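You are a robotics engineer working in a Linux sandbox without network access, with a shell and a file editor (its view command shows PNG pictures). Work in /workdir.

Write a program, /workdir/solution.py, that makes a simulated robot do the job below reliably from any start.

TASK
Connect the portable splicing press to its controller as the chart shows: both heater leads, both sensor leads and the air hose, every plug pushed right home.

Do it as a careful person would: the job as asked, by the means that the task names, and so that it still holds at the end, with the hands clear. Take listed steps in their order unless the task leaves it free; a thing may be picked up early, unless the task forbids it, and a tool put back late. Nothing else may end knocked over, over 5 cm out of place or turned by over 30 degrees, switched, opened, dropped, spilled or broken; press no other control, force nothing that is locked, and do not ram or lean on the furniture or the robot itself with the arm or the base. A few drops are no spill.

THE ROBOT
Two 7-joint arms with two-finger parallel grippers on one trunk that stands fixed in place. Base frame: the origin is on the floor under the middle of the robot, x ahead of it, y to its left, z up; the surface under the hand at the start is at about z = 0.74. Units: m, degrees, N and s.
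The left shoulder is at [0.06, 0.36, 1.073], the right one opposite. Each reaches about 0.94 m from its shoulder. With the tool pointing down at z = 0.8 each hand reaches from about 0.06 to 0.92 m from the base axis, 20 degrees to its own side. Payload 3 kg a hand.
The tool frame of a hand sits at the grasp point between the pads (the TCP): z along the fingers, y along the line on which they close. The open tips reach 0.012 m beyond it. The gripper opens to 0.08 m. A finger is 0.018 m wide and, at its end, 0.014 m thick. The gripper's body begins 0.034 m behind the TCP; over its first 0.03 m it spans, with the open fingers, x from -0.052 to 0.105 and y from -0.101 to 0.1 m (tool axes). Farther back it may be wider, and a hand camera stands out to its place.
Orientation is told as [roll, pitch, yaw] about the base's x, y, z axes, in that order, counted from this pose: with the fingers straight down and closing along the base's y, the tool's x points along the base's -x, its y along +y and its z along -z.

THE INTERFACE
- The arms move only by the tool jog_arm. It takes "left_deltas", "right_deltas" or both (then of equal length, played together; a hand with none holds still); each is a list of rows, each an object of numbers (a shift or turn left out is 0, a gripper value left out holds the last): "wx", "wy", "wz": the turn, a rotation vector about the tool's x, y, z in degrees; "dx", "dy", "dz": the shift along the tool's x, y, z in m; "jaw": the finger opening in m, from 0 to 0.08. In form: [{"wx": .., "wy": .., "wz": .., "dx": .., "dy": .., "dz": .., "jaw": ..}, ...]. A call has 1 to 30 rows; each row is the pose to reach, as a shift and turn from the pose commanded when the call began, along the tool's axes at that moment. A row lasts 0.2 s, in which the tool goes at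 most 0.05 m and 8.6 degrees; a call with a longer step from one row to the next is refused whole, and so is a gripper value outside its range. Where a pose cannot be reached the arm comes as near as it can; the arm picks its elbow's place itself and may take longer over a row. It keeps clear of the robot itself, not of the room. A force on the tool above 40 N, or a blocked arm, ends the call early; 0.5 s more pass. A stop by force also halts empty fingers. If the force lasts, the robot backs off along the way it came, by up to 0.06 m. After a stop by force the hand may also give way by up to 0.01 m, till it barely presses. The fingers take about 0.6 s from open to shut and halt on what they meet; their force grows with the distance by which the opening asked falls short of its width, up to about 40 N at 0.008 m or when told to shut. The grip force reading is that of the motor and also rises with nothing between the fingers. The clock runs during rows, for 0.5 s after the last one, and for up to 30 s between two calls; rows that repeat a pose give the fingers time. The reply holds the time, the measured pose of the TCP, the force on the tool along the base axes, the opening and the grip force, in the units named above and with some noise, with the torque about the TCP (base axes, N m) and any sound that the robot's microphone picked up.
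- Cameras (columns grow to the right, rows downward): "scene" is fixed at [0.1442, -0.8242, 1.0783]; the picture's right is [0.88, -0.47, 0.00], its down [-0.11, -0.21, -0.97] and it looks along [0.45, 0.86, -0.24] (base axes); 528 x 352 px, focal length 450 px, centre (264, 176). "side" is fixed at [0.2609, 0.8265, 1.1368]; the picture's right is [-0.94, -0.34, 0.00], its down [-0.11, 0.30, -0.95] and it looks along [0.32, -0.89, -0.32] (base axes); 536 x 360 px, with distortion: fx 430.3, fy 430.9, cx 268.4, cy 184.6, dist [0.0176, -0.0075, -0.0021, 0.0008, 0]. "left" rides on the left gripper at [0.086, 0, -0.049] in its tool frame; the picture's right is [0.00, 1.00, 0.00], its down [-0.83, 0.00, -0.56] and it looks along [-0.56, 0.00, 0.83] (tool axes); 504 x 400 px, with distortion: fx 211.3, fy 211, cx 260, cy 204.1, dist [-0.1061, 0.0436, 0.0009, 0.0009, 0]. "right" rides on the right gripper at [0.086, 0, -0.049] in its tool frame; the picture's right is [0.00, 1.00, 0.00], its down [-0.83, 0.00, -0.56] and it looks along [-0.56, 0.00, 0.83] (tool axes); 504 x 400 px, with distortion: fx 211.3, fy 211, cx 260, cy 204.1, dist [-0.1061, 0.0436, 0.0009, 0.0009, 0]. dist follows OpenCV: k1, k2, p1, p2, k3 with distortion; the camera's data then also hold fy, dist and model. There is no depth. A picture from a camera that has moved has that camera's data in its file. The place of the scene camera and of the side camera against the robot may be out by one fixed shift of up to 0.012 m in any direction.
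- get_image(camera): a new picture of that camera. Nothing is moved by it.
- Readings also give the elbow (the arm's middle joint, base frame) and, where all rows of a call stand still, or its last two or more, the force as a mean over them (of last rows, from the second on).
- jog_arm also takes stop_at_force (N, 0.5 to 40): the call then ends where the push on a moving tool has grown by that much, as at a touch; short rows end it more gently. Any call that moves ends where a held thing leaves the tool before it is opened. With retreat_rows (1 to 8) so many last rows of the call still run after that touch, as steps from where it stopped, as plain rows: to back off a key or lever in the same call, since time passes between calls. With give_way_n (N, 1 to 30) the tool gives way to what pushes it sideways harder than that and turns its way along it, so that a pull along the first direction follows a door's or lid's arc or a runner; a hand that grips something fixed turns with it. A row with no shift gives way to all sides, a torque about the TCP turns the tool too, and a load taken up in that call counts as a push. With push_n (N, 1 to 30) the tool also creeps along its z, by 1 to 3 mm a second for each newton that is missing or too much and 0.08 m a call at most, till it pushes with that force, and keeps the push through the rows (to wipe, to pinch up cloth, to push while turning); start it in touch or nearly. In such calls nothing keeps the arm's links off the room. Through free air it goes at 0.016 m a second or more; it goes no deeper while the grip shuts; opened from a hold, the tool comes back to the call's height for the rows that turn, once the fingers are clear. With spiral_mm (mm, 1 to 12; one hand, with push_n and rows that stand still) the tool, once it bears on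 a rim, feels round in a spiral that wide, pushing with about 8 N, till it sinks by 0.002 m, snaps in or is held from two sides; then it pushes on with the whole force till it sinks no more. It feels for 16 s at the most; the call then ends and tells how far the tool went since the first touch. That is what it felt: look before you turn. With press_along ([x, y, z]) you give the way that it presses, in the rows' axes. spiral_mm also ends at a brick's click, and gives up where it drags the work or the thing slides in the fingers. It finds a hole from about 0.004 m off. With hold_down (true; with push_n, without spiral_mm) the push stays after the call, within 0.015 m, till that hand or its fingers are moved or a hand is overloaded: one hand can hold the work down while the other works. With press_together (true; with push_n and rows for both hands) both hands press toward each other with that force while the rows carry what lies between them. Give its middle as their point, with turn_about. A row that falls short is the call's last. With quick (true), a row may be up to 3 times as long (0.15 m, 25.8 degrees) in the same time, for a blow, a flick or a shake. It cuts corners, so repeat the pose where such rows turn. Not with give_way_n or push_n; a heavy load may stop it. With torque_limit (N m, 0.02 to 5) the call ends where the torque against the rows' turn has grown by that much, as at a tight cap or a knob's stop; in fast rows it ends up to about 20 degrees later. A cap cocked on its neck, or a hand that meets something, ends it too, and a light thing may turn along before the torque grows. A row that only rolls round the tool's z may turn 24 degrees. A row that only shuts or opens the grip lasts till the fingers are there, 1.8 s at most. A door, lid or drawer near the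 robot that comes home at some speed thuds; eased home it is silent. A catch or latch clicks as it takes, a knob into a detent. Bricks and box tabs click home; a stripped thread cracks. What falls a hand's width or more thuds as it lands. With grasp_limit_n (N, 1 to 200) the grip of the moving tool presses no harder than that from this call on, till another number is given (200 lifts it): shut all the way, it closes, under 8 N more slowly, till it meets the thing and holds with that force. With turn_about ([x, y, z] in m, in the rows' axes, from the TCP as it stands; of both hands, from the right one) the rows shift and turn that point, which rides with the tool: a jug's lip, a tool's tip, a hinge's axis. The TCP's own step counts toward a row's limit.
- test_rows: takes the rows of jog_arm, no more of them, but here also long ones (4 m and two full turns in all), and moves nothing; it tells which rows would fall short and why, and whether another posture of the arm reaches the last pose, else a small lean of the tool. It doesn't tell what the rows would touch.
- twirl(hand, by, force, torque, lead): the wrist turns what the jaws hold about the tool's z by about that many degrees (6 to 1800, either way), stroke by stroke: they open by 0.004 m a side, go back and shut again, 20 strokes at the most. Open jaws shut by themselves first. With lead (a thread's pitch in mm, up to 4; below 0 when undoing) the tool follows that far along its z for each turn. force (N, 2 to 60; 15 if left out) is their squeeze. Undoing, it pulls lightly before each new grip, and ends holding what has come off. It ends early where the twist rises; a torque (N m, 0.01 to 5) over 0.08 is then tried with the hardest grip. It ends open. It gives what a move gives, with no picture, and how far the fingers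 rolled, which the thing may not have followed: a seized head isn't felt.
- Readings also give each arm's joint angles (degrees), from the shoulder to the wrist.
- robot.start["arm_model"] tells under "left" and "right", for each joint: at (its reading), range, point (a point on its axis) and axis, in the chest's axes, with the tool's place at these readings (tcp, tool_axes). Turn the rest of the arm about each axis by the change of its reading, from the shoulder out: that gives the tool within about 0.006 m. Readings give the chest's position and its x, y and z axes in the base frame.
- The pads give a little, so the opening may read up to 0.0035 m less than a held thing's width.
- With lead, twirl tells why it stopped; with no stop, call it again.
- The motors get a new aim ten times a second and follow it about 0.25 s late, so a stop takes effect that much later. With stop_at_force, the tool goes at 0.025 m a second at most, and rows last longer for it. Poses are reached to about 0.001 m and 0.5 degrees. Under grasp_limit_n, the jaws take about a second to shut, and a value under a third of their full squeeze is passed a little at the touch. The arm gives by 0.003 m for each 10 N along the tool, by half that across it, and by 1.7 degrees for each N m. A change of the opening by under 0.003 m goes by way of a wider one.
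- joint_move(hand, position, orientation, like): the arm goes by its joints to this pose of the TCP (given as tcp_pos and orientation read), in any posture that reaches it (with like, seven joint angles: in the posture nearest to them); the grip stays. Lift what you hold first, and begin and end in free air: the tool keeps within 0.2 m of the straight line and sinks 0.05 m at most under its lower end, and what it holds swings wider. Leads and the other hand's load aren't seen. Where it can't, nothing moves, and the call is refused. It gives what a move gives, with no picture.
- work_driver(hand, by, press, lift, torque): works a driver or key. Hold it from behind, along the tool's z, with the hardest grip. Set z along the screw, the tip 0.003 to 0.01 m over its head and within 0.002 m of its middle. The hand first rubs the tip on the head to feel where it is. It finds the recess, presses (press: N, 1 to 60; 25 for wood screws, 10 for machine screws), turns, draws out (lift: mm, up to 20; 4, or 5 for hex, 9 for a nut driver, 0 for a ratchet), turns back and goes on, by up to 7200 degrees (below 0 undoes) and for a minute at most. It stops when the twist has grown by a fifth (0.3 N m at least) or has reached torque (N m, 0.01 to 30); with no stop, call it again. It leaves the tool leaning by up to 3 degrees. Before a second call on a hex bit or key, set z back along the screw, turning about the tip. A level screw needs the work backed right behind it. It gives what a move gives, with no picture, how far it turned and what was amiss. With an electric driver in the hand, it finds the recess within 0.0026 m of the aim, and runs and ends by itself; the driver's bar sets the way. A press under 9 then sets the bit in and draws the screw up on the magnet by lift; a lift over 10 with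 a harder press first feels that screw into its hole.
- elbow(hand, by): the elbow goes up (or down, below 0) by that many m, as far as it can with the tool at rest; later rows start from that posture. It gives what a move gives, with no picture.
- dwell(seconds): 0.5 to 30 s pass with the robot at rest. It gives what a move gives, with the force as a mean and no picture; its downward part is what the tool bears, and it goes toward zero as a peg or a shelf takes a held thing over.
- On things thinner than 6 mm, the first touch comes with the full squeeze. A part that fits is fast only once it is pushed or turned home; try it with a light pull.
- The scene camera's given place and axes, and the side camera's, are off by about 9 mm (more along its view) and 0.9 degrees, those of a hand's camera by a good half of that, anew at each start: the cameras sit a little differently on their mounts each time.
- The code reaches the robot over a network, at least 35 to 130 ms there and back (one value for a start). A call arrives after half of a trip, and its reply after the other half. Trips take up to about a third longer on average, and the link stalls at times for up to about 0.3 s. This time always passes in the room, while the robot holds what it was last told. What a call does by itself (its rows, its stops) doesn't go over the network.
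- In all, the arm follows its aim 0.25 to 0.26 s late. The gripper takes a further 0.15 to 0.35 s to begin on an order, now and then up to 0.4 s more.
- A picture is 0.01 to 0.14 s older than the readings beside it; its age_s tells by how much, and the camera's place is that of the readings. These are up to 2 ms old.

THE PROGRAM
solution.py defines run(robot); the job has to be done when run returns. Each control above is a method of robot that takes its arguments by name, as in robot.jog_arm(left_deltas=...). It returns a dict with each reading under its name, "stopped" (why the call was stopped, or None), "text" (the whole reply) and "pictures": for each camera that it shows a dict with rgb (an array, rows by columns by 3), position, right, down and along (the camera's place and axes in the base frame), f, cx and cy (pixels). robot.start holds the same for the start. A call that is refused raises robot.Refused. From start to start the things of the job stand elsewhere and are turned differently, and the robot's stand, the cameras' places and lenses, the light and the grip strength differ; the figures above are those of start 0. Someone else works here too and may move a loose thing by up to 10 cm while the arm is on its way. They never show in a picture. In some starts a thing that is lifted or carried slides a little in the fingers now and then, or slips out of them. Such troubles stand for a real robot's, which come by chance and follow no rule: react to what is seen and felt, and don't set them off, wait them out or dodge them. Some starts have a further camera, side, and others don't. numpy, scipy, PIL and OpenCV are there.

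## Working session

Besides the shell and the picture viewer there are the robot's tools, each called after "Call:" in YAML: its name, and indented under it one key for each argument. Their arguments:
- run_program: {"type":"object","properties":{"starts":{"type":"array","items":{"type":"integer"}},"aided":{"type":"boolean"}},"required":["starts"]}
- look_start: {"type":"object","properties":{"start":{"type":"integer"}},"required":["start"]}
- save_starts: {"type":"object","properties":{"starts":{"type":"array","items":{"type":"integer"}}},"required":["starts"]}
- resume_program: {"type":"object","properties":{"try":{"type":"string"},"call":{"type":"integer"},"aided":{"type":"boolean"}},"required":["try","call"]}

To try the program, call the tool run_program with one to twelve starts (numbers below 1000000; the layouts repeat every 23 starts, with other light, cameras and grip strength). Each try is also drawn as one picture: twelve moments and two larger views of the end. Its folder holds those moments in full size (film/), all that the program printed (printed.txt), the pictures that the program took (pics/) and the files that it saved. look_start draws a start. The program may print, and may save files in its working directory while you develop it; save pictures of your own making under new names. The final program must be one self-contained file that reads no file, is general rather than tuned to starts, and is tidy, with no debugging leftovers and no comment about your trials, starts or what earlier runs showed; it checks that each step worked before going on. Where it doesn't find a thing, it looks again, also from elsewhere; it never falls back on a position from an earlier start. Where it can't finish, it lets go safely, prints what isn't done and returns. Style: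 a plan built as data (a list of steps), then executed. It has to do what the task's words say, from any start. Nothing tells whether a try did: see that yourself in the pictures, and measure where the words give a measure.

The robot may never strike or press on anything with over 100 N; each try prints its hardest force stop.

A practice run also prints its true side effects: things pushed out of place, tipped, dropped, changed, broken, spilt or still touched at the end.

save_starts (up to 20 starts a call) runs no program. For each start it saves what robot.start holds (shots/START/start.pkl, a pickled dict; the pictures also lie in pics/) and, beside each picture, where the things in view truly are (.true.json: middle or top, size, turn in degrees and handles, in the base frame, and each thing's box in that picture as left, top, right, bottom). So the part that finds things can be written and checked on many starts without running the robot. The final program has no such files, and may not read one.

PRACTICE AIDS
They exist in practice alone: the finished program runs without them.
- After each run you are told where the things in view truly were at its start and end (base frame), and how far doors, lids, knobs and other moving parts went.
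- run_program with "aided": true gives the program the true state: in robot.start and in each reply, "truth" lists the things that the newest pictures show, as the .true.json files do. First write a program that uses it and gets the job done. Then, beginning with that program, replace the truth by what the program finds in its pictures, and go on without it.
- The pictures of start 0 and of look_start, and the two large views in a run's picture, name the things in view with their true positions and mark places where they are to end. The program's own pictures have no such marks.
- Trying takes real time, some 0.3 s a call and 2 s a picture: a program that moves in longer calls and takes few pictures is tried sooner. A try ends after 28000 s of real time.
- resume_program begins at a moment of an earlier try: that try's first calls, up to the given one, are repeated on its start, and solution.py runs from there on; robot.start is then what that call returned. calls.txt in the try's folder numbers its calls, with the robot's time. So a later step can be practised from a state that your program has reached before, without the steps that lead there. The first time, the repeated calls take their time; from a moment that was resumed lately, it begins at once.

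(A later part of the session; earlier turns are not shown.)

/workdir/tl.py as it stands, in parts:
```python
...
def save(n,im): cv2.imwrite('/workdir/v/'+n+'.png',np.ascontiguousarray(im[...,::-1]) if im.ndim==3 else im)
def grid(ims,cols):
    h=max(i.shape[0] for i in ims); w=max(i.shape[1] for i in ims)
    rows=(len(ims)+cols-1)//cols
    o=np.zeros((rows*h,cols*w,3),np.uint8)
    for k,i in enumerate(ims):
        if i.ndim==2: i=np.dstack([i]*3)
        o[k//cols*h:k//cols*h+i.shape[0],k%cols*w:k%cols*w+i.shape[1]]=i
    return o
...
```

```bash
cd /workdir && ls runs/029_start118 runs/029_start118/film; ls runs/029_start118/pics | wc -l; head -c 1500 runs/029_start118/printed.txt; echo; sed -n 1,130p runs/029_start118/calls.txt | awk '{printf "%s | ", $0} NR%6==0{print ""}'
```

```text
runs/029_start118:
calls.txt
film
film.png
pics
printed.txt
solution.py

runs/029_start118/film:
00_0s.png
01_120s.png
02_277s.png
03_694s.png
04_1055s.png
05_1627s.png
06_2259s.png
07_3284s.png
08_3834s.png
09_4717s.png
10_5523s.png
11_6658s.png
1368
the hand met something on its way; trying again
the hand met something on its way; trying again
the hand met something on its way; trying again
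the hand met something on its way; trying again
the hand met something on its way; trying again
the hand met something on its way; trying again
the yellow plug is not where it was; trying again
the yellow plug is not where it was; trying again
the yellow plug is not where it was; trying again
the yellow plug is not where it was; trying again
the yellow plug is not where it was; trying again
the yellow plug is not where it was; trying again
the yellow plug is not where it was; trying again
the yellow plug is not where it was; trying again
the yellow plug is not where it was; trying again
there is no room to grip the yellow plug; trying again
the yellow plug is not where it was; trying again
the yellow plug is not where it was; trying again
the yellow plug is not where it was; trying again
the yellow plug is not where it was; trying again
the yellow plug is not where it was; trying again
connect: the yellow plug would not go into the press
the hand met something on its way; trying again
the fingers missed the blue plug; trying again
the hand met something on its way; trying again
the hand met something on its way; trying again
the hand met something on its way; trying again
the hand met something on its way; trying again
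the hand met something on its way; trying again
the hand met something on its way; trying again
the hand met somethin
1 2.4 s jog_arm | 2 2.5 s get_image | 3 4.6 s jog_arm | 4 4.7 s get_image | 5 7.1 s jog_arm | 6 7.1 s get_image | 
7 9.5 s jog_arm | 8 9.6 s get_image | 9 11.9 s jog_arm | 10 12.0 s get_image | 11 15.7 s jog_arm | 12 15.8 s get_image | 
13 19.3 s jog_arm | 14 19.4 s get_image | 15 21.6 s jog_arm | 16 21.7 s get_image | 17 23.7 s jog_arm | 18 23.7 s get_image | 
19 25.7 s jog_arm | 20 25.8 s get_image | 21 27.8 s jog_arm | 22 27.8 s get_image | 23 30.0 s jog_arm | 24 31.7 s joint_move | 
25 31.7 s get_image | 26 32.1 s test_rows | 27 32.1 s test_rows | 28 34.4 s jog_arm | 29 34.4 s get_image | 30 35.2 s test_rows | 
31 37.3 s jog_arm | 32 37.3 s get_image | 33 37.6 s test_rows | 34 39.3 s jog_arm | 35 39.3 s get_image | 36 40.2 s test_rows | 
37 42.9 s jog_arm | 38 44.8 s jog_arm | 39 46.4 s jog_arm | 40 48.4 s jog_arm | 41 50.5 s jog_arm | 42 66.8 s jog_arm | 
43 66.9 s get_image | 44 67.3 s test_rows | 45 67.3 s test_rows | 46 67.3 s test_rows | 47 69.6 s jog_arm | 48 69.6 s get_image | 
49 70.9 s test_rows | 50 72.9 s jog_arm | 51 72.9 s get_image | 52 73.4 s test_rows | 53 75.0 s jog_arm | 54 75.1 s get_image | 
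55 75.9 s test_rows | 56 78.9 s jog_arm | 57 80.2 s jog_arm | 58 81.2 s jog_arm | 59 82.2 s jog_arm | 60 83.1 s jog_arm | 
61 84.9 s jog_arm | 62 86.2 s jog_arm | 63 87.4 s jog_arm | 64 89.0 s jog_arm | 65 92.9 s jog_arm | 66 94.2 s jog_arm | 
67 96.3 s jog_arm | 68 98.5 s jog_arm | 69 108.0 s jog_arm | 70 111.2 s jog_arm | 71 112.8 s jog_arm | 72 114.2 s jog_arm | 
73 115.4 s jog_arm | 74 116.6 s jog_arm | 75 120.3 s jog_arm | 76 133.7 s jog_arm | 77 136.4 s joint_move | 78 136.6 s get_image | 
79 140.2 s jog_arm | 80 142.6 s jog_arm | 81 142.7 s get_image | 82 143.1 s test_rows | 83 143.1 s test_rows | 84 143.2 s test_rows | 
85 143.2 s test_rows | 86 144.6 s jog_arm | 87 144.7 s get_image | 88 146.1 s test_rows | 89 148.4 s jog_arm | 90 148.4 s get_image | 
91 148.8 s test_rows | 92 148.9 s test_rows | 93 148.9 s test_rows | 94 149.0 s test_rows | 95 149.0 s test_rows | 96 150.7 s jog_arm | 
97 150.7 s get_image | 98 151.3 s test_rows | 99 154.7 s jog_arm | 100 155.7 s jog_arm | 101 156.7 s jog_arm | 102 157.7 s jog_arm | 
103 159.5 s jog_arm | 104 160.8 s jog_arm | 105 162.0 s jog_arm | 106 164.8 s jog_arm | 107 166.9 s jog_arm | 108 168.7 s jog_arm | 
109 182.7 s jog_arm | 110 182.7 s get_image | 111 183.1 s test_rows | 112 183.2 s test_rows | 113 183.2 s test_rows | 114 183.2 s test_rows | 
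115 184.6 s jog_arm | 116 184.7 s get_image | 117 186.2 s test_rows | 118 188.4 s jog_arm | 119 188.4 s get_image | 120 188.9 s test_rows | 
121 188.9 s test_rows | 122 194.2 s jog_arm | 123 194.3 s get_image | 124 195.0 s test_rows | 125 199.6 s jog_arm | 126 200.5 s jog_arm | 
127 201.5 s jog_arm | 128 202.4 s jog_arm | 129 204.2 s jog_arm | 130 205.6 s jog_arm | 
```

```bash
cd /workdir && ls runs/029_start118/pics | head -60 | tr '\n' ' '; cat sh.py; cat tr.sh; cat ts.py; sed -n 1,250p src/p0_head.py
```

```text
000_left.json 000_left.png 000_right.json 000_right.png 000_scene.json 000_scene.png 000_side.json 000_side.png 002_right.json 002_right.png 004_right.json 004_right.png 007_right.json 007_right.png 009_right.json 009_right.png 011_right.json 011_right.png 014_left.json 014_left.png 016_left.json 016_left.png 019_left.json 019_left.png 021_left.json 021_left.png 023_left.json 023_left.png 026_left.json 026_left.png 029_left.json 029_left.png 034_left.json 034_left.png 037_left.json 037_left.png 040_left.json 040_left.png 051_left.json 051_left.png 056_left.json 056_left.png 060_left.json 060_left.png 063_left.json 063_left.png 095_left.json 095_left.png 099_right.json 099_right.png 1001_left.json 1001_left.png 1003_left.json 1003_left.png 1006_left.json 1006_left.png 1009_left.json 1009_left.png 1024_left.json 1024_left.png """sh.py RUN [call...]  : shows the hand pictures nearest after these calls"""
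import sys
from tl import *
ims=[]
for a in sys.argv[1:]:
    if '_' in a: L=pics(a); continue
    l=next(l for l in L if l['n']>=int(a)); im=cv2.imread(l['file'])[::-1,::-1,::-1].copy()[30:]
    cv2.putText(im,'%d %s %s'%(l['n'],l['hand'][0],l['tag']),(5,im.shape[0]-8),0,0.6,(255,0,255),2); ims.append(im)
save('a',grid(ims,4 if len(ims)>6 else 3 if len(ims)>4 else 2))
#!/bin/bash
# tr.sh RUN [from_call] [to_call]
d=$(ls -d /workdir/runs/$1* | tail -1)
awk -v a=${2:-0} -v b=${3:-99999} '$1>=a && $1<=b' $d/trace.txt | grep -v -e 'test:' -e 'joints:' | grep -v "stop:.*\['snap'\]" | sed -E 's/ q \[.*//; s/stop: stopped in row [0-9]+ \([a-z]+ hand\): /stop: /; s/it sank and bears[^[]*/SANK /; s/the force on the tool changed[^[]*/touch /; s/off\(mm\) lat\/up\/in//; s/^ +//; s/ +/ /g; s/, /,/g' | cut -d' ' -f1,3- | cut -c1-150
"""ts.py RUN : one line per step"""
import sys,glob,re
for d in sorted(glob.glob('/workdir/runs/%s*'%sys.argv[1])):
    out=[]
    for l in open(d+'/trace.txt'):
        w=l.split(); k=w[2]
        if k=='STEP' and w[4]=='connect': out.append('|%s:%s%s'%(w[0],w[5][0].upper(),dict(black='k').get(w[6],w[6][0])))
        elif k=='caught': out.append('HOOK')
        elif k=='SLIPOUT': out.append('SLIP')
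        elif k=='grip': out.append(('R' if 'RAKE' in l else 'S' if 'SWEEP' in l else 'F' if ' firm ' in l else 'L' if re.search(r' r(7|8|10)\.0',l) else 'N' if re.search(r' r(3\.2|4\.5|6\.5)',l) else 'C')+dict(black='k').get(w[3],w[3][0])+'?'*('UNSEEN' in l))
        elif k=='insert' and w[3]=='False': out.append('x')
        elif k=='TROUBLE': out.append('!'+('short' if 'fell short' in l else 'room' if 'no room' in l else 'lost' if 'not where' in l else 'miss' if 'missed' in l else 'down' if 'get down' in l else 'met' if 'met some' in l else w[3]))
        elif k=='ALOFT': out.append('AIR'+'-'*('None' in l))
        elif k=='MOVED': out.append('MOVED')
        elif k=='FAILED': out.append('FAILED')
        elif k=='stop:' and 'pop' in l: out.append('POP')
        elif k=='stop:' and '40 N' in l: out.append('40N@'+w[0])
    s=' '.join(out); s=re.sub(r'\|(\d+):(.)(.) F\3(?= \||$)',r'\2\3',s); s=re.sub(r'( \S+)\1{2,}',r'\1*',s)
    print(d.split('_start')[1],s[:int(sys.argv[2]) if len(sys.argv)>2 else 420])
"""Connect the splicing press to its controller: five leads, ten plugs.

The hand cameras find both machines by their sockets, and the leads by their colours. The left hand serves the
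press and the right hand the controller. A plug that cannot go straight to its socket is first given room or laid
in a better place. It counts as home once it is heard to snap in. PLAN, at the end, lists the steps.
"""
import re
from collections import Counter
from contextlib import suppress
from dataclasses import dataclass, replace
from functools import lru_cache
from itertools import groupby, islice, product

import cv2
import numpy as np
from scipy.optimize import least_squares
from scipy.spatial.transform import Rotation

UP = np.array([0.0, 0.0, 1.0])
BENCH_Z = 0.74


# ---------------------------------------------------------------- the equipment

@dataclass(frozen=True)
class Lead:
    """A lead and the plug at either end of it; lengths in m."""
    socket: str
    hue: float
    radius: float
    barrel: float
    pin_radius: float
    cord_radius: float


PIN, BOOT, CORD = 0.013, 0.010, 0.54

CHART = {
    "red": Lead("upper heat", 2, 0.010, 0.034, 0.0065, 0.0035),
    "black": Lead("lower heat", None, 0.010, 0.034, 0.0065, 0.0035),
    "blue": Lead("air", 216, 0.008, 0.028, 0.0045, 0.0035),
    "green": Lead("upper sensor", 140, 0.007, 0.028, 0.0032, 0.0022),
    "yellow": Lead("lower sensor", 50, 0.007, 0.028, 0.0032, 0.0022),
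}

# A machine's frame: x away from the robot, y to the left, z up, origin on the bench under AIR.
SOCKETS = {
    "press": {"upper heat": (0, 0.105, 0.100), "lower heat": (0, 0.055, 0.045), "air": (0, 0, 0.140),
              "upper sensor": (0, -0.055, 0.100), "lower sensor": (0, -0.105, 0.045)},
    "controller": {"upper heat": (0, 0.104, 0.0618), "lower heat": (0, 0.052, 0.0618), "air": (0, 0, 0.0618),
                   "upper sensor": (0, -0.052, 0.0618), "lower sensor": (0, -0.104, 0.0618)},
}
INWARD = {"press": (1.0, 0, 0), "controller": (0, 0, -1.0)}
BLOCKS = {
    "press": [((0.0005, -0.150, 0), (0.121, 0.150, 0.157))],
    "controller": [((-0.048, -0.140, 0), (0.092, 0.140, 0.061)), ((0.053, -0.140, 0), (0.092, 0.140, 0.132))],
}
HAND_FOR = {"press": "left", "controller": "right"}
OUTWARD = {"press": 1, "controller": -1}


# ---------------------------------------------------------------- geometry

def unit(v):
    v = np.asarray(v, float)
    return v / np.linalg.norm(v, axis=-1, keepdims=True)


def turn(degrees):
    """Rotation matrix of a rotation vector."""
    return Rotation.from_rotvec(np.asarray(degrees, float), degrees=True).as_matrix()


def turn_of(matrix):
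    return Rotation.from_matrix(matrix).as_rotvec(degrees=True)


def axes(z, x):
    """Frame with this z axis and its x axis as near to x as can be."""
    z = unit(z)
    x = unit(np.asarray(x, float) - np.dot(x, z) * z)
    return np.column_stack([x, np.cross(z, x), z])


def heading(degrees):
    return np.array([np.cos(np.radians(degrees)), np.sin(np.radians(degrees)), 0.0])


def bearing(v):
    return float(np.degrees(np.arctan2(v[1], v[0])))


def distance(a, b):
    return float(np.linalg.norm(np.asarray(a) - b))


def wrapped(degrees, period=360):
    return (degrees + period / 2) % period - period / 2


def box_gaps(points, low, high):
    """Distance of points from an upright box, below zero inside it."""
    out = np.maximum(low - points, points - high)
    return np.linalg.norm(np.maximum(out, 0), axis=-1) + np.minimum(out.max(axis=-1), 0)


@dataclass
class Pose:
    position: np.ndarray
    frame: np.ndarray

    def shifted(self, by):
        return Pose(self.position + by, self.frame)

    def drawn_back(self, by):
        return self.shifted(-by * self.frame[:, 2])

    def raised_to(self, z):
        return self.shifted(UP * max(z - self.position[2], 0.0))

    def pitched(self, degrees):
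        """With the z axis this much nearer to straight up."""
        return Pose(self.position, turn(degrees * unit(np.cross(self.frame[:, 2], UP))) @ self.frame)

    def near(self, other, shift, degrees):
        return (distance(self.position, other.position) < shift
                and np.linalg.norm(turn_of(self.frame.T @ other.frame)) < degrees)

    def world(self, local):
        return np.asarray(local, float) @ self.frame.T + self.position

    def local(self, points):
        return (np.asarray(points) - self.position) @ self.frame

    def sees(self, other):
        """The other pose in this one's frame."""
        return Pose(self.local(other.position), self.frame.T @ other.frame)

    def carrying(self, held):
        """The tool pose that brings a thing, held so in the tool's frame, to this pose."""
        frame = self.frame @ held.frame.T
        return Pose(self.position - frame @ held.position, frame)

    def steps_to(self, other, shift, degrees):
        move, twist = other.position - self.position, turn_of(other.frame @ self.frame.T)
        count = int(max(1, np.ceil(np.linalg.norm(move) / shift), np.ceil(np.linalg.norm(twist) / degrees)))
        return [Pose(self.position + move * k / count, turn(twist * k / count) @ self.frame)
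                for k in range(1, count + 1)]


@dataclass
class Box:
    pose: Pose
    low: tuple
    high: tuple

    def gap(self, points):
        return box_gaps(self.pose.local(points), np.array(self.low), np.array(self.high))

    def corners(self):
        return self.pose.world(list(product(*zip(self.low, self.high))))

    def hides(self, eye, points):
        start = self.pose.local(eye)
        way = self.pose.local(points) - start + 1e-9
        a, b = (self.low - start) / way, (self.high - start) / way
        enters, leaves = np.minimum(a, b).max(axis=-1), np.maximum(a, b).min(axis=-1)
        return (enters < np.minimum(leaves, 1)) & (leaves > 0)


def standing(position, yaw):
    return Pose(np.asarray(position, float), turn(UP * yaw))


@dataclass
class Machine:
    name: str
    origin: np.ndarray
    yaw: float

    @property
    def pose(self):
        return standing(self.origin, self.yaw)

    @property
    def inward(self):
        return self.pose.frame @ INWARD[self.name]

    @property
    def middle(self):
        return np.mean([self.socket(colour) for colour in CHART], axis=0)

    def socket(self, colour):
        return self.pose.world(SOCKETS[self.name][CHART[colour].socket])

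    def home(self, colour, roll):
        """A plug's pose in its socket; the side that was its top looks up, or at the robot."""
        top = UP if self.name == "press" else -heading(self.yaw)
        return Pose(self.socket(colour), axes(self.inward, top) @ turn([0, 0, roll]))

    def seated_plug(self, colour):
        return Plug(colour, self.socket(colour) - self.inward * CHART[colour].barrel / 2, self.inward)

    def face_axes(self):
        left = heading(self.yaw + 90)
        return left, np.cross(self.inward, left)

    def boxes(self):
        return [Box(self.pose, low, high) for low, high in BLOCKS[self.name]]


@dataclass
class Plug:
    """The middle of a plug's barrel and the way its pin points; one not seen is inferred from its cord."""
    colour: str
    middle: np.ndarray
    axis: np.ndarray
    seen: bool = True

    @property
    def lead(self):
        return CHART[self.colour]

    @property
    def tip(self):
        return self.at(self.lead.barrel / 2 + PIN)

    @property
    def pose(self):
        """At the barrel's front, with z along the pin and x up."""
        return Pose(self.at(self.lead.barrel / 2), axes(self.axis, [0.001, 0, 1]))

    @property
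    def tail(self):
        return self.at(-self.lead.barrel / 2 - BOOT)

    def at(self, along):
        return self.middle + np.multiply.outer(along, self.axis)

    def aloft(self, bench):
        return self.middle[2] > bench + self.lead.radius + 0.009

    def box(self, margin):
        reach = self.lead.radius + margin
        return Box(self.pose, (-reach, -reach, -self.lead.barrel - BOOT - margin), (reach, reach, 0))

    def rims(self):
        angles = np.linspace(0, 2 * np.pi, 24, endpoint=False)
        circle = np.c_[np.cos(angles), np.sin(angles), 0 * angles] @ self.pose.frame.T * self.lead.radius
        return np.vstack([self.at(end * self.lead.barrel / 2) + circle for end in (-1, 1)])
```

View /workdir/runs/029_start118/film.png

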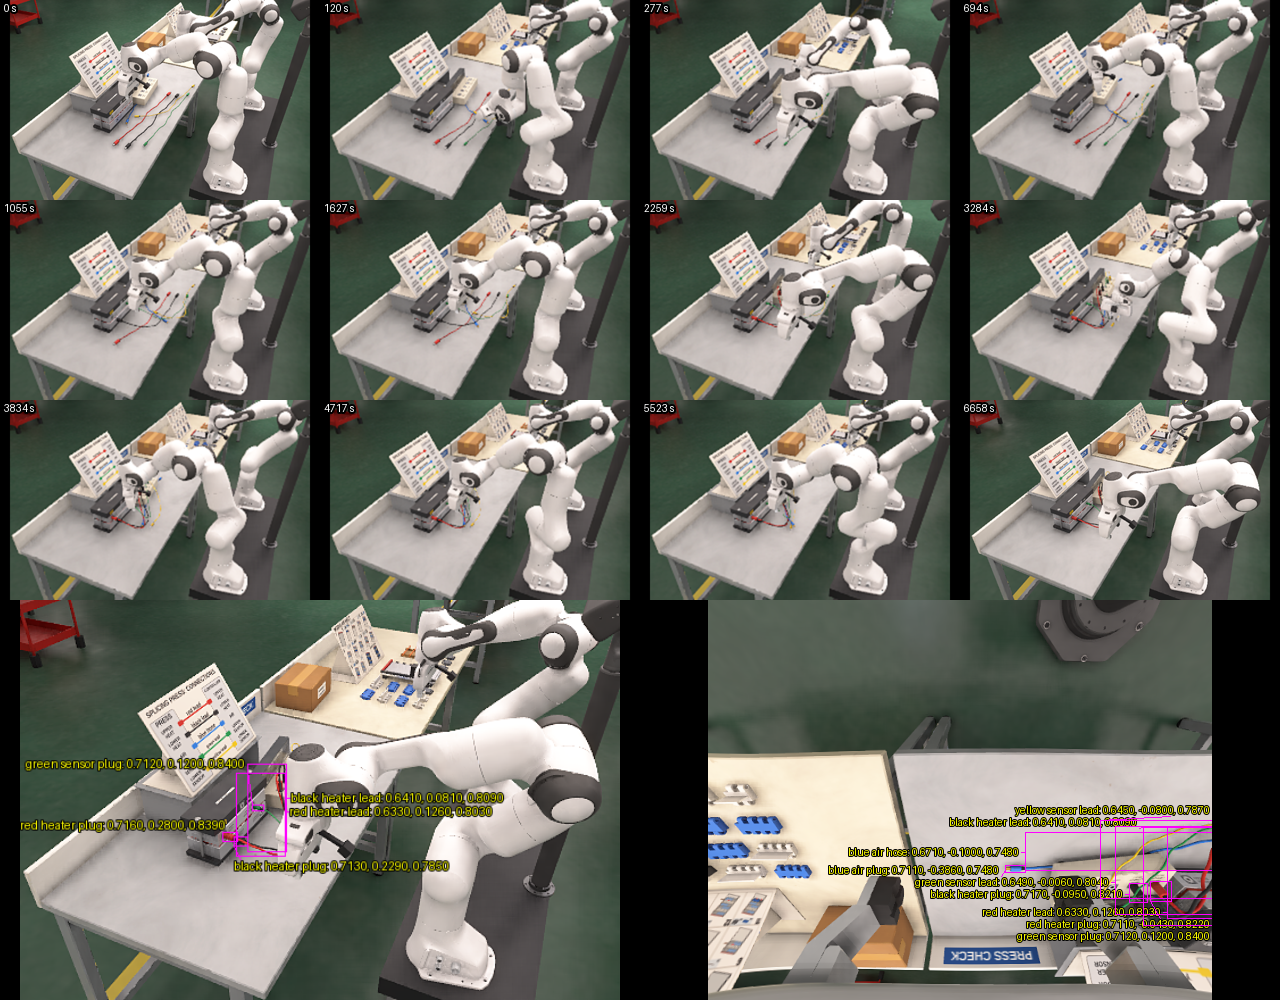

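```bash
cd /workdir && cat tl.py | head -40; cat > sf.py <<'E'
"""sf.py RUN_start n... : shows the pictures (final builds) nearest after these file numbers"""
import sys,glob,os
from tl import *
ims=[]
for a in sys.argv[1:]:
    if '_' in a:
        F=sorted(glob.glob('/workdir/runs/%s/pics/*.png'%a),key=lambda f:int(os.path.basename(f).split('_')[0])); continue
    f=next(f for f in F if int(os.path.basename(f).split('_')[0])>=int(a)); im=cv2.imread(f)[::-1,::-1,::-1].copy()[30:]
    cv2.putText(im,os.path.basename(f)[:-4],(5,im.shape[0]-8),0,0.6,(255,0,255),2); ims.append(im)
save('a',grid(ims,4 if len(ims)>6 else 3 if len(ims)>4 else 2))
E
ls runs/029_start118/pics/*.png | xargs -n1 basename | sort -n | head -70 | tr '\n' ' '; python sf.py 029_start118 29 51 95 99 105 116
```

```text
import pickle, json, numpy as np, cv2, glob, os
def load(s): return pickle.load(open(f'/workdir/shots/{s}/start.pkl','rb'))
def truth(s):
    out={}
    for f in glob.glob(f'/workdir/shots/{s}/pics/*.true.json'):
        for t in json.load(open(f))['things']:
            out[(t['name'],tuple(t['centre']))]=t
    return list(out.values())
def up(im,k): return cv2.resize(im,None,fx=k,fy=k,interpolation=cv2.INTER_CUBIC)
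def save(n,im): cv2.imwrite('/workdir/v/'+n+'.png',np.ascontiguousarray(im[...,::-1]) if im.ndim==3 else im)
def grid(ims,cols):
    h=max(i.shape[0] for i in ims); w=max(i.shape[1] for i in ims)
    rows=(len(ims)+cols-1)//cols
    o=np.zeros((rows*h,cols*w,3),np.uint8)
    for k,i in enumerate(ims):
        if i.ndim==2: i=np.dstack([i]*3)
        o[k//cols*h:k//cols*h+i.shape[0],k%cols*w:k%cols*w+i.shape[1]]=i
    return o
class Cam:
    def __init__(s,p):
        s.rgb=p['rgb']; s.o=np.array(p['position'],float)
        from scipy.spatial.transform import Rotation as Rot
        s.R=Rot.from_matrix(np.column_stack([p['right'],p['down'],p['along']])).as_matrix()
        s.K=np.array([[p['f'],0,p['cx']],[0,p.get('fy',p['f']),p['cy']],[0,0,1.]]); s.d=np.array(p.get('dist',np.zeros(5)),float)
    def proj(s,P):
        c=(np.asarray(P,float)-s.o)@s.R; x=c[...,0]/c[...,2]; y=c[...,1]/c[...,2]; r=x*x+y*y
        k1,k2,p1,p2,k3=s.d; g=1+r*(k1+r*(k2+r*k3))
        return np.stack([s.K[0,0]*(x*g+2*p1*x*y+p2*(r+2*x*x))+s.K[0,2],s.K[1,1]*(y*g+p1*(r+2*y*y)+2*p2*x*y)+s.K[1,2]],-1)
    def ray(s,uv):
        n=cv2.undistortPointsIter(np.asarray(uv,float).reshape(-1,1,2),s.K,s.d,None,None,(3,30,1e-9)).reshape(-1,2)
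        v=np.c_[n,np.ones(len(n))]@s.R.T
        return v/np.linalg.norm(v,axis=1,keepdims=True)
    def ortho(s,o,u,v,w,h,res):
        a,b=np.meshgrid((np.arange(w)-(w-1)/2)*res,(np.arange(h)-(h-1)/2)*res)
        m=s.proj(np.array(o)+a[...,None]*np.array(u)+b[...,None]*np.array(v)).astype(np.float32)
        return cv2.remap(s.rgb,m[...,0],m[...,1],cv2.INTER_CUBIC)
def ruler(im,step):
    im=im.copy(); h,w=im.shape[:2]
    for k in range(-100,100):
        x=int(round((w-1)/2+k*step)); y=int(round((h-1)/2+k*step))
000_left.png 000_right.png 000_scene.png 000_side.png 002_right.png 004_right.png 007_right.png 009_right.png 011_right.png 014_left.png 016_left.png 019_left.png 021_left.png 023_left.png 026_left.png 029_left.png 034_left.png 037_left.png 040_left.png 051_left.png 056_left.png 060_left.png 063_left.png 095_left.png 099_right.png 105_right.png 108_right.png 116_right.png 132_right.png 138_right.png 141_right.png 146_right.png 161_right.png 167_right.png 170_right.png 173_right.png 188_right.png 194_right.png 197_right.png 200_right.png 214_right.png 220_right.png 223_right.png 226_right.png 241_right.png 247_right.png 250_right.png 253_right.png 266_right.png 268_right.png 270_right.png 272_right.png 274_right.png 277_right.png 282_left.png 284_left.png 286_left.png 288_left.png 290_left.png 292_left.png 294_left.png 296_left.png 300_left.png 303_left.png 306_left.png 310_left.png 312_left.png 315_left.png 317_left.png 319_left.png 
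```

View /workdir/v/a.png

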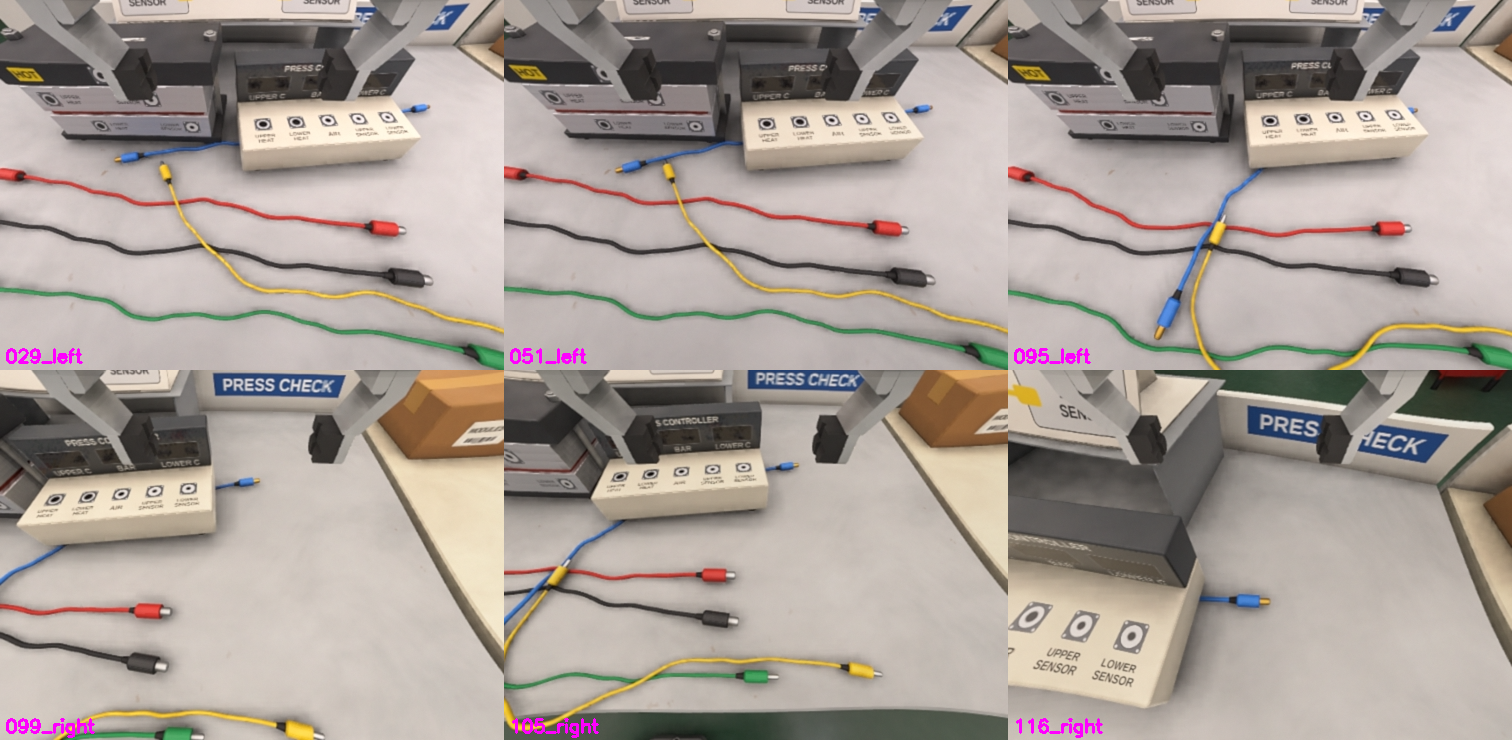

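```bash
cd /workdir && python sf.py 029_start118 132 146 161 173 200 253 266 268 300; ls runs | grep -E "_start(3|26|49|72|95|118)$"
```

```text
010_start26
013_start49
014_start49
015_start49
023_start72
024_start72
028_start95
029_start118
```

View /workdir/v/a.png

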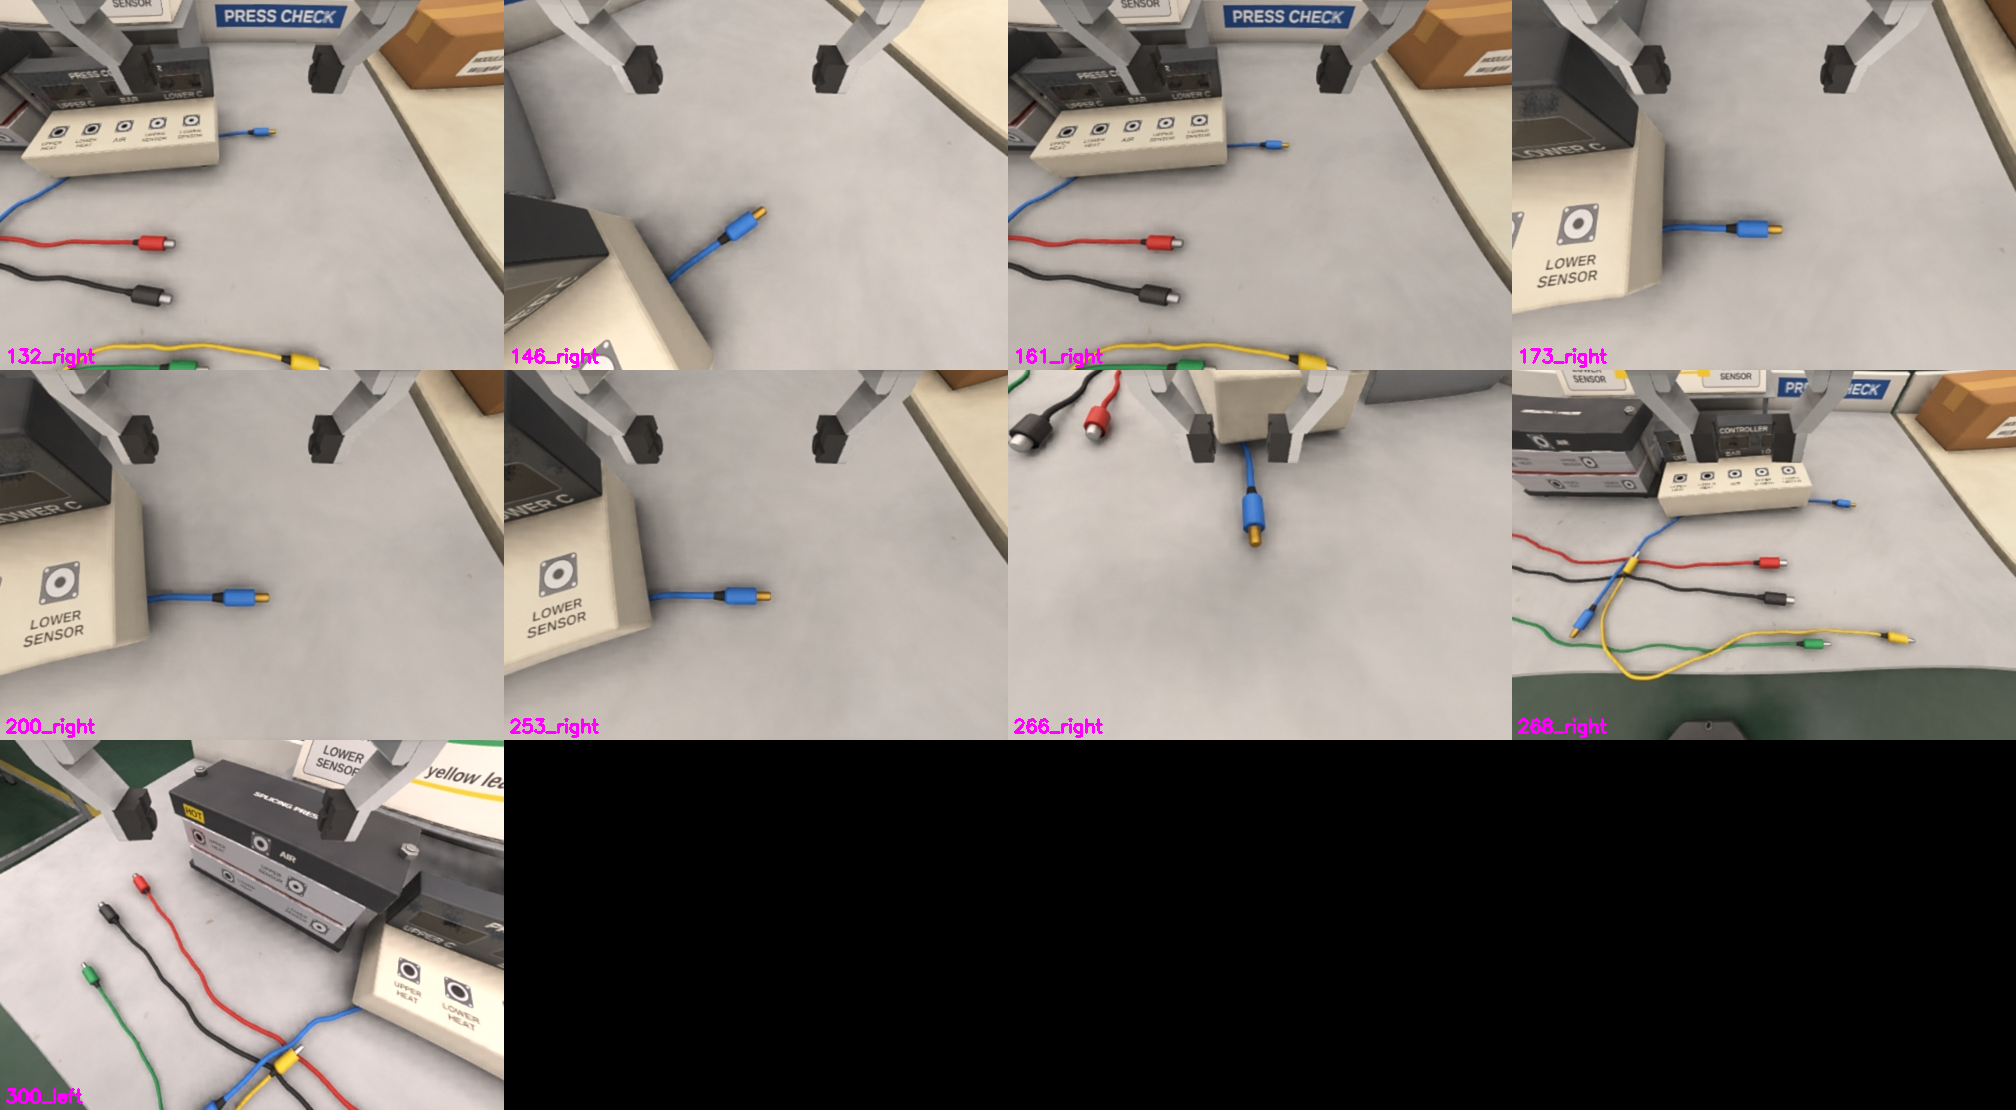

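```bash
cd /workdir && uniq -c runs/029_start118/printed.txt | cut -c1-110; cat runs/029_start118/pics/300_left.json | head -c 900
```

```text
      6 the hand met something on its way; trying again
      9 the yellow plug is not where it was; trying again
      1 there is no room to grip the yellow plug; trying again
      5 the yellow plug is not where it was; trying again
      1 connect: the yellow plug would not go into the press
      1 the hand met something on its way; trying again
      1 the fingers missed the blue plug; trying again
     13 the hand met something on its way; trying again
      1 connect: the blue plug would not go into the press
     15 the hand met something on its way; trying again
      1 connect: the blue plug would not go into the controller
      4 the fingers missed the yellow plug; trying again
      1 there is no room to grip the yellow plug; trying again
      2 the fingers missed the yellow plug; trying again
      1 the hand met something on its way; trying again
      1 connect: the yellow plug would not go into the press
      7 the hand met something on its way; trying again
      1 the fingers missed the blue plug; trying again
      7 the hand met something on its way; trying again
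      1 connect: the blue plug would not go into the press
     13 the hand met something on its way; trying again
      1 the fingers missed the blue plug; trying again
      1 the hand met something on its way; trying again
      1 connect: the blue plug would not go into the controller
      2 the fingers missed the yellow plug; trying again
      1 connect: the yellow plug would not go into the press
      4 the hand met something on its way; trying again
      3 the fingers missed the blue plug; trying again
      1 the hand met something on its way; trying again
      1 the fingers missed the blue plug; trying again
      1 the hand met something on its way; trying again
      1 the fingers missed the blue plug; trying again
      1 the hand met something on its way; trying again
      2 the fingers missed the blue plug; trying again
      1 the hand met something on its way; trying again
      1 connect: the blue plug would not go into the press
     15 the hand met something on its way; trying again
      1 connect: the blue plug would not go into the controller
      1 Not done: the yellow plug is not in the press's lower sensor socket.
      1 Not done: the blue plug is not in the press's air socket.
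      1 Not done: the blue plug is not in the controller's air socket.
{"position": [0.5559, 0.091, 1.0457], "right": [-0.5406, 0.8412, 0.0002], "down": [0.7136, 0.4585, 0.5298], "along": [0.4456, 0.2866, -0.8481], "f": 211.3, "cx": 260.0, "cy": 204.1, "fy": 211.0, "dist": [-0.1061, 0.0436, 0.0009, 0.0009, 0], "model": "radial", "age_s": 0.048}
```

```bash
cd /workdir && cat src/p2_plug.py
```

```text
# ---------------------------------------------------------------- finding the leads

def disc(radius):
    return cv2.getStructuringElement(cv2.MORPH_ELLIPSE, (2 * int(round(radius)) + 1,) * 2)


def distance_from(mask, pitch):
    return cv2.distanceTransform((~mask).astype(np.uint8), cv2.DIST_L2, 5) * pitch


class BenchMap:
    """A view redrawn from straight above at the height of the cords, with a mask for each lead.
    Columns run along x, rows along y."""

    def __init__(self, view, middle, size, pitch, bench, obstacles):
        self.view, self.pitch, self.bench = view, pitch, bench
        grid = plane_grid(np.r_[middle[:2], bench + 0.0035], heading(0), heading(90),
                          int(size[0] / pitch), int(size[1] / pitch), pitch)
        self.corner, pixels = grid[0, 0], view.project(grid)
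        hidden = np.any([box.hides(view.eye, grid[::2, ::2]) for box in obstacles + view.fingers], axis=0)
        self.seen = view.shows(pixels) & ~np.kron(hidden, np.ones((2, 2), bool))[:len(grid), :grid.shape[1]]
        if self.seen.sum() * pitch ** 2 < 0.002:
            raise Trouble("the bench is out of sight")
        rgb = view.sample(cv2.GaussianBlur(view.rgb.astype(np.float32), (0, 0), 0.4), pixels, cv2.INTER_CUBIC)
        shown = rgb[self.seen][::7]
        white = np.median(shown[shown.min(axis=1) >= np.percentile(shown.min(axis=1), 60)], axis=0)
        hue, saturation, value = cv2.split(cv2.cvtColor(np.maximum(rgb / white, 1e-3), cv2.COLOR_RGB2HSV))
        light = cv2.morphologyEx(value * self.seen, cv2.MORPH_CLOSE, np.ones((int(0.04 / pitch),) * 2))
        light = np.clip(cv2.blur(light, (int(0.01 / pitch),) * 2), 0.6, 1.05)
        bare = cv2.morphologyEx((self.seen & (saturation < 0.2) & (value > 0.55)).astype(np.uint8), cv2.MORPH_OPEN,
                                np.ones((int(0.012 / pitch),) * 2))
        if not bare.any():
            raise Trouble("the bench is out of sight")
        self.top = np.zeros_like(bare)
        cv2.fillConvexPoly(self.top, cv2.convexHull(cv2.findNonZero(bare)), 1)
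        self.top = self.top.astype(bool)
        usable = self.seen & self.top
        self.masks = {colour: usable & (saturation > 0.32) & (value > 0.25) & (abs(wrapped(hue - lead.hue)) < 20)
                      for colour, lead in CHART.items() if lead.hue is not None}
        self.dark = usable & (saturation <= 0.32) & (value < 0.6 * light)
        black = (self.dark & (value < 0.5 * light)).astype(np.uint8)
        black = cv2.morphologyEx(black, cv2.MORPH_CLOSE, disc(0.0012 / pitch))
        self.masks["black"] = (black > 0) & (distance_from(~self.seen, pitch) > 0.004)
        self.depths = {colour: distance_from(~mask, pitch) for colour, mask in self.masks.items()}

    def cells(self, points):
        """Where points of the room show in the map, as (column, row)."""
        way = np.asarray(points) - self.view.eye
        flat = self.view.eye + way * ((self.corner[2] - self.view.eye[2]) / np.minimum(way[..., 2:], -1e-3))
        return (flat - self.corner)[..., :2] / self.pitch

    def spots(self, cells, height):
        """The points at this height over the bench that show at these cells."""
        way = self.corner + np.insert(np.asarray(cells, float) * self.pitch, 2, 0, axis=-1) - self.view.eye
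        return self.view.eye + way * ((self.bench + height - self.view.eye[2]) / way[..., 2:])

    def read(self, layer, points):
        cells = np.clip(np.round(self.cells(points)).astype(int), 0, np.array(layer.shape[::-1]) - 1)
        return layer[cells[..., 1], cells[..., 0]]

    def silhouette(self, plug):
        cells = self.cells(plug.rims())
        return cells[cv2.convexHull(cells.astype(np.float32), returnPoints=False)[:, 0]]

    def likeness(self, plug):
        """How well a barrel in this place fills its colour's mask and leaves the surroundings empty."""
        hull = self.silhouette(plug)
        first = np.maximum(hull.min(axis=0) - 0.004 / self.pitch, 0).astype(int)
        last = np.maximum(hull.max(axis=0) + 0.004 / self.pitch, 0).astype(int)
        window = self.masks[plug.colour][first[1]:last[1], first[0]:last[0]]
        if min(window.shape) < 2:
            return 0.0
        corners = np.round((hull - first) * 16).astype(np.int32)
        drawn = cv2.fillConvexPoly(np.zeros(window.shape, np.uint8), corners, 1, shift=4)
        around = cv2.dilate(drawn, disc(0.004 / self.pitch)) > drawn
        return float(window[drawn > 0].sum() / max(cv2.contourArea(hull.astype(np.float32)), drawn.sum(), 1)
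                     - window[around].sum() / max(around.sum(), 1))

    def covers(self, colour):
        """Where a lead of another colour may lie over this one."""
        return np.any([self.masks[other] for other in CHART if other not in (colour, "black")], axis=0)

    def cord_end(self, plug):
        """How much the plug's rear looks like a black boot with a cord behind it; what is covered counts half."""
        fan = np.array([heading(bearing(plug.axis) + 180 + a) for a in range(-40, 41, 4)])
        level = np.r_[plug.tail[:2], (plug.tail[2] + self.corner[2]) / 2]
        boot = plug.tail + np.outer([0.001, 0.003, 0.005], plug.axis)
        cord = level + np.multiply.outer([0.008, 0.013, 0.018], fan)
        own, covers = self.masks[plug.colour], self.covers(plug.colour)
        return float(np.maximum(self.read(self.dark, boot), self.read(covers, boot) / 2).mean()
                     + np.maximum(self.read(own, cord).max(axis=1), self.read(covers, cord).mean(axis=1) / 2).mean())

    def runs_on(self, plug):
        """Whether the barrel's colour goes on past the pin, as a dark seam in the bench does."""
        ahead = plane_grid(plug.tip + 0.012 * plug.axis, plug.axis, np.cross(UP, plug.axis), 8, 5, 0.003)
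        return self.read(self.masks[plug.colour], ahead).mean() > 0.7

    def edge(self, plug):
        """Outline points of the colour's mask near the barrel."""
        contours = cv2.findContours(self.masks[plug.colour].astype(np.uint8), cv2.RETR_LIST, cv2.CHAIN_APPROX_NONE)[0]
        points = np.vstack([np.zeros((0, 1, 2)), *contours])[:, 0]
        points = points[abs(outside(self.silhouette(plug), points)) < 0.004 / self.pitch]
        covered = ~self.seen | self.covers(plug.colour)
        return points[distance_from(covered, self.pitch)[points[:, 1].astype(int), points[:, 0].astype(int)] > 0.0015]

    def plugs(self, colour):
        """Every plug of this colour, the likeliest first."""
        lead, found = CHART[colour], []
        bulk = cv2.GaussianBlur(self.masks[colour].astype(np.float32), (0, 0), 0.9 * lead.radius / self.pitch)
        peaks = np.argwhere((bulk > 0.45) & (bulk == cv2.dilate(bulk, np.ones((int(0.02 / self.pitch),) * 2))))
        for cell in sorted(peaks, key=lambda cell: -bulk[tuple(cell)])[:6]:
            middle = self.spots(cell[::-1], lead.radius)
            if any(distance(middle, other.middle) < 0.015 for other in found):
                continue
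            guesses = [Plug(colour, middle + along * heading(a), heading(a))
                       for a in range(0, 180, 15) for along in (0, -0.005, 0.005)]
            plug = fit_plug([self], max(guesses, key=self.likeness))
            plug = max(plug, replace(plug, axis=-plug.axis), key=self.cord_end)
            if self.likeness(plug) > 0.48 and self.cord_end(plug) > 0.6 and not self.runs_on(plug):
                found.append(plug)
        return sorted(found, key=lambda plug: -self.likeness(plug))

    def trace(self, colour, start, way, length, step=0.01):
        """Points along a cord from start on, setting out on this bearing, as far as it can be followed."""
        points, bends = [np.r_[start[:2], self.corner[2]]], np.arange(-45, 46, 5)
        while len(points) * step <= length:
            fan = np.array([heading(way + bend) for bend in bends])
            depth = [self.read(self.depths[colour], points[-1] + far * step * fan) for far in (1, 2)]
            best = np.argmax(depth[0] + 0.5 * depth[1] - abs(bends) * 2e-5)
            if depth[0][best] == depth[1][best] == 0:
                break
            way += bends[best]
            points.append(points[-1] + step * fan[best])
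        return np.array(points)

    def cord_from(self, plug, length):
        return self.trace(plug.colour, plug.tail, bearing(-plug.axis), length)

    def cords(self, colour):
        """The stretches of this colour's cord that are in view, each as points a centimetre apart."""
        lead, depth = CHART[colour], self.depths[colour]
        cells = np.argwhere((depth > 0.5 * lead.cord_radius) & (depth < lead.cord_radius + 0.0015))[:, ::-1]
        unvisited, lines = self.spots(cells, 0.0035), []
        while len(unvisited):
            patch = unvisited[np.linalg.norm(unvisited - unvisited[len(unvisited) // 2], axis=1) < 0.008]
            way = bearing(np.linalg.svd(patch - patch.mean(axis=0), full_matrices=False)[2][0])
            halves = [self.trace(colour, patch.mean(axis=0), way + back, CORD) for back in (0, 180)]
            halves = [half[:1 + np.argmax(np.r_[self.read(depth, half[1:]) > lead.cord_radius + 0.0025, True])]
                      for half in halves]
            lines.append(np.vstack([halves[1][::-1], halves[0][1:]]))
            unvisited = unvisited[np.linalg.norm(unvisited[:, None] - lines[-1], axis=2).min(axis=1) > 0.016]
        return [line for line in lines if len(line) > 5]

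    def inferred_plugs(self, colour):
        """A plug at each place where this colour's cord thickens or goes out of sight, other than under a lead."""
        lead, found = CHART[colour], []
        covers = distance_from(self.covers(colour), self.pitch)
        for line, way in product(self.cords(colour), (1, -1)):
            before, _, end = line[::way][-3:]
            axis = unit(end - before)
            if self.read(covers, end + np.outer([0.005, 0.012], axis)).min() > 0.003:
                middle = np.r_[end[:2], self.bench + lead.radius] + axis * (BOOT + lead.barrel / 2)
                found.append(Plug(colour, middle, axis, False))
        return found

    def others(self, plug):
        """How high the other leads' cords stand over the bench, cell by cell."""
        own = np.zeros(self.seen.shape, np.uint8)
        cv2.fillConvexPoly(own, np.round(self.silhouette(plug)).astype(np.int32), 1)
        cv2.line(own, *np.round(self.cells([plug.tip, plug.middle])).astype(int).tolist(), 1, int(0.011 / self.pitch))
        masks = {colour: mask & (own == 0) for colour, mask in self.masks.items()}
        cv2.line(own, *np.round(self.cells([plug.middle, plug.tail])).astype(int).tolist(), 1, int(0.009 / self.pitch))
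        solid = cv2.morphologyEx(self.masks["black"].astype(np.uint8), cv2.MORPH_OPEN, disc(0.002 / self.pitch)) > 0
        masks["black"] = solid & (distance_from(own > 0, self.pitch) > 0.0025)
        del masks[plug.colour]
        return np.max([mask * 2 * CHART[colour].cord_radius for colour, mask in masks.items()], axis=0)


def nearest(plugs, to, within):
    return min((plug for plug in plugs if distance(plug.middle, to.middle) < within),
               key=lambda plug: distance(plug.middle, to.middle), default=None)


def outside(hull, points):
    """How far points lie outside a convex outline, below zero inside it."""
    sides = unit(np.roll(hull, -1, axis=0) - hull)
    normals = sides[:, ::-1] * [1, -1]
    return (points @ normals.T - (hull * normals).sum(axis=1)).max(axis=1)


def fit_plug(maps, guess, flat=True):
    """Fit the barrel's outline to the edges in these maps; flat keeps it lying on the bench."""
    def moved(x):
        rise, pitch = (0, 0) if flat else x[3:5]
        middle = np.r_[guess.middle[:2] + x[:2] / 1000, maps[0].bench + guess.lead.radius + rise / 1000]
        return Plug(guess.colour, middle, unit(heading(bearing(guess.axis) + x[2]) + UP * np.tan(np.radians(pitch))))

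    def misses(x, edges):
        plug, rows = moved(x), [x * np.r_[0.01, 0.01, 0.01, 0.05, 0.02, np.ones(len(maps))]]
        for k, (top, edge) in enumerate(zip(maps, edges)):
            pixel = distance(top.view.eye, plug.middle) / top.view.focal[0] / top.pitch
            rows.append(outside(top.silhouette(plug), edge) / pixel - x[5 + k])
        return np.concatenate(rows)

    x = np.zeros(5 + len(maps))
    for scale in (1.0, 0.4) if flat else (3.0, 1.5, 0.5):
        edges = [top.edge(moved(x)) for top in maps]
        x = least_squares(lambda y: misses(y - 100, edges), x + 100, loss="cauchy", f_scale=scale, diff_step=1e-4,
                          max_nfev=25).x - 100
    return moved(x)


def plug_aloft(maps, colour, spots):
    """A plug of this colour that is not lying on the bench, if three maps agree on it at one of these spots."""
    def bulk(top):
        nearness = (top.view.eye[2] - spots[:, 2]) / (top.view.eye[2] - top.corner[2])
        return np.minimum(top.read(top.depths[colour], spots) * nearness / lead.radius, 1.2)

    def agreement(plug):
        return sorted(top.likeness(plug) for top in maps)[-3:]

    def cord_behind(plug):
        fan = plug.tail - 0.012 * plug.axis + 0.003 * np.array(list(product((-1, 0, 1), repeat=3)))
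        return sum(top.read(top.masks[colour], fan).sum() for top in maps)

    lead = CHART[colour]
    scores = np.sort([bulk(top) for top in maps], axis=0)[-3:].prod(axis=0)
    ways = [heading(a) * np.cos(dip) - UP * np.sin(dip)
            for a in range(0, 360, 30) for dip in np.radians([0, 25, 50, 75])]
    for _ in range(4):
        if scores.max() < 0.15:
            break
        plug = max((Plug(colour, spots[scores.argmax()], way) for way in ways), key=lambda plug: sum(agreement(plug)))
        for step in np.repeat([0.004, 0.002, 0.001], 3):
            nudges = step * np.vstack([np.eye(3), -np.eye(3)])
            plug = max(plug, *(replace(plug, middle=plug.middle + nudge) for nudge in nudges),
                       *(replace(plug, axis=unit(plug.axis + 50 * nudge)) for nudge in nudges),
                       key=lambda plug: sum(agreement(plug)))
        if min(agreement(plug)) > 0.45 and plug.aloft(maps[0].bench):
            return max(plug, replace(plug, axis=-plug.axis), key=cord_behind)
        scores[np.linalg.norm(spots - plug.middle, axis=1) < 0.035] = 0
    return None
```

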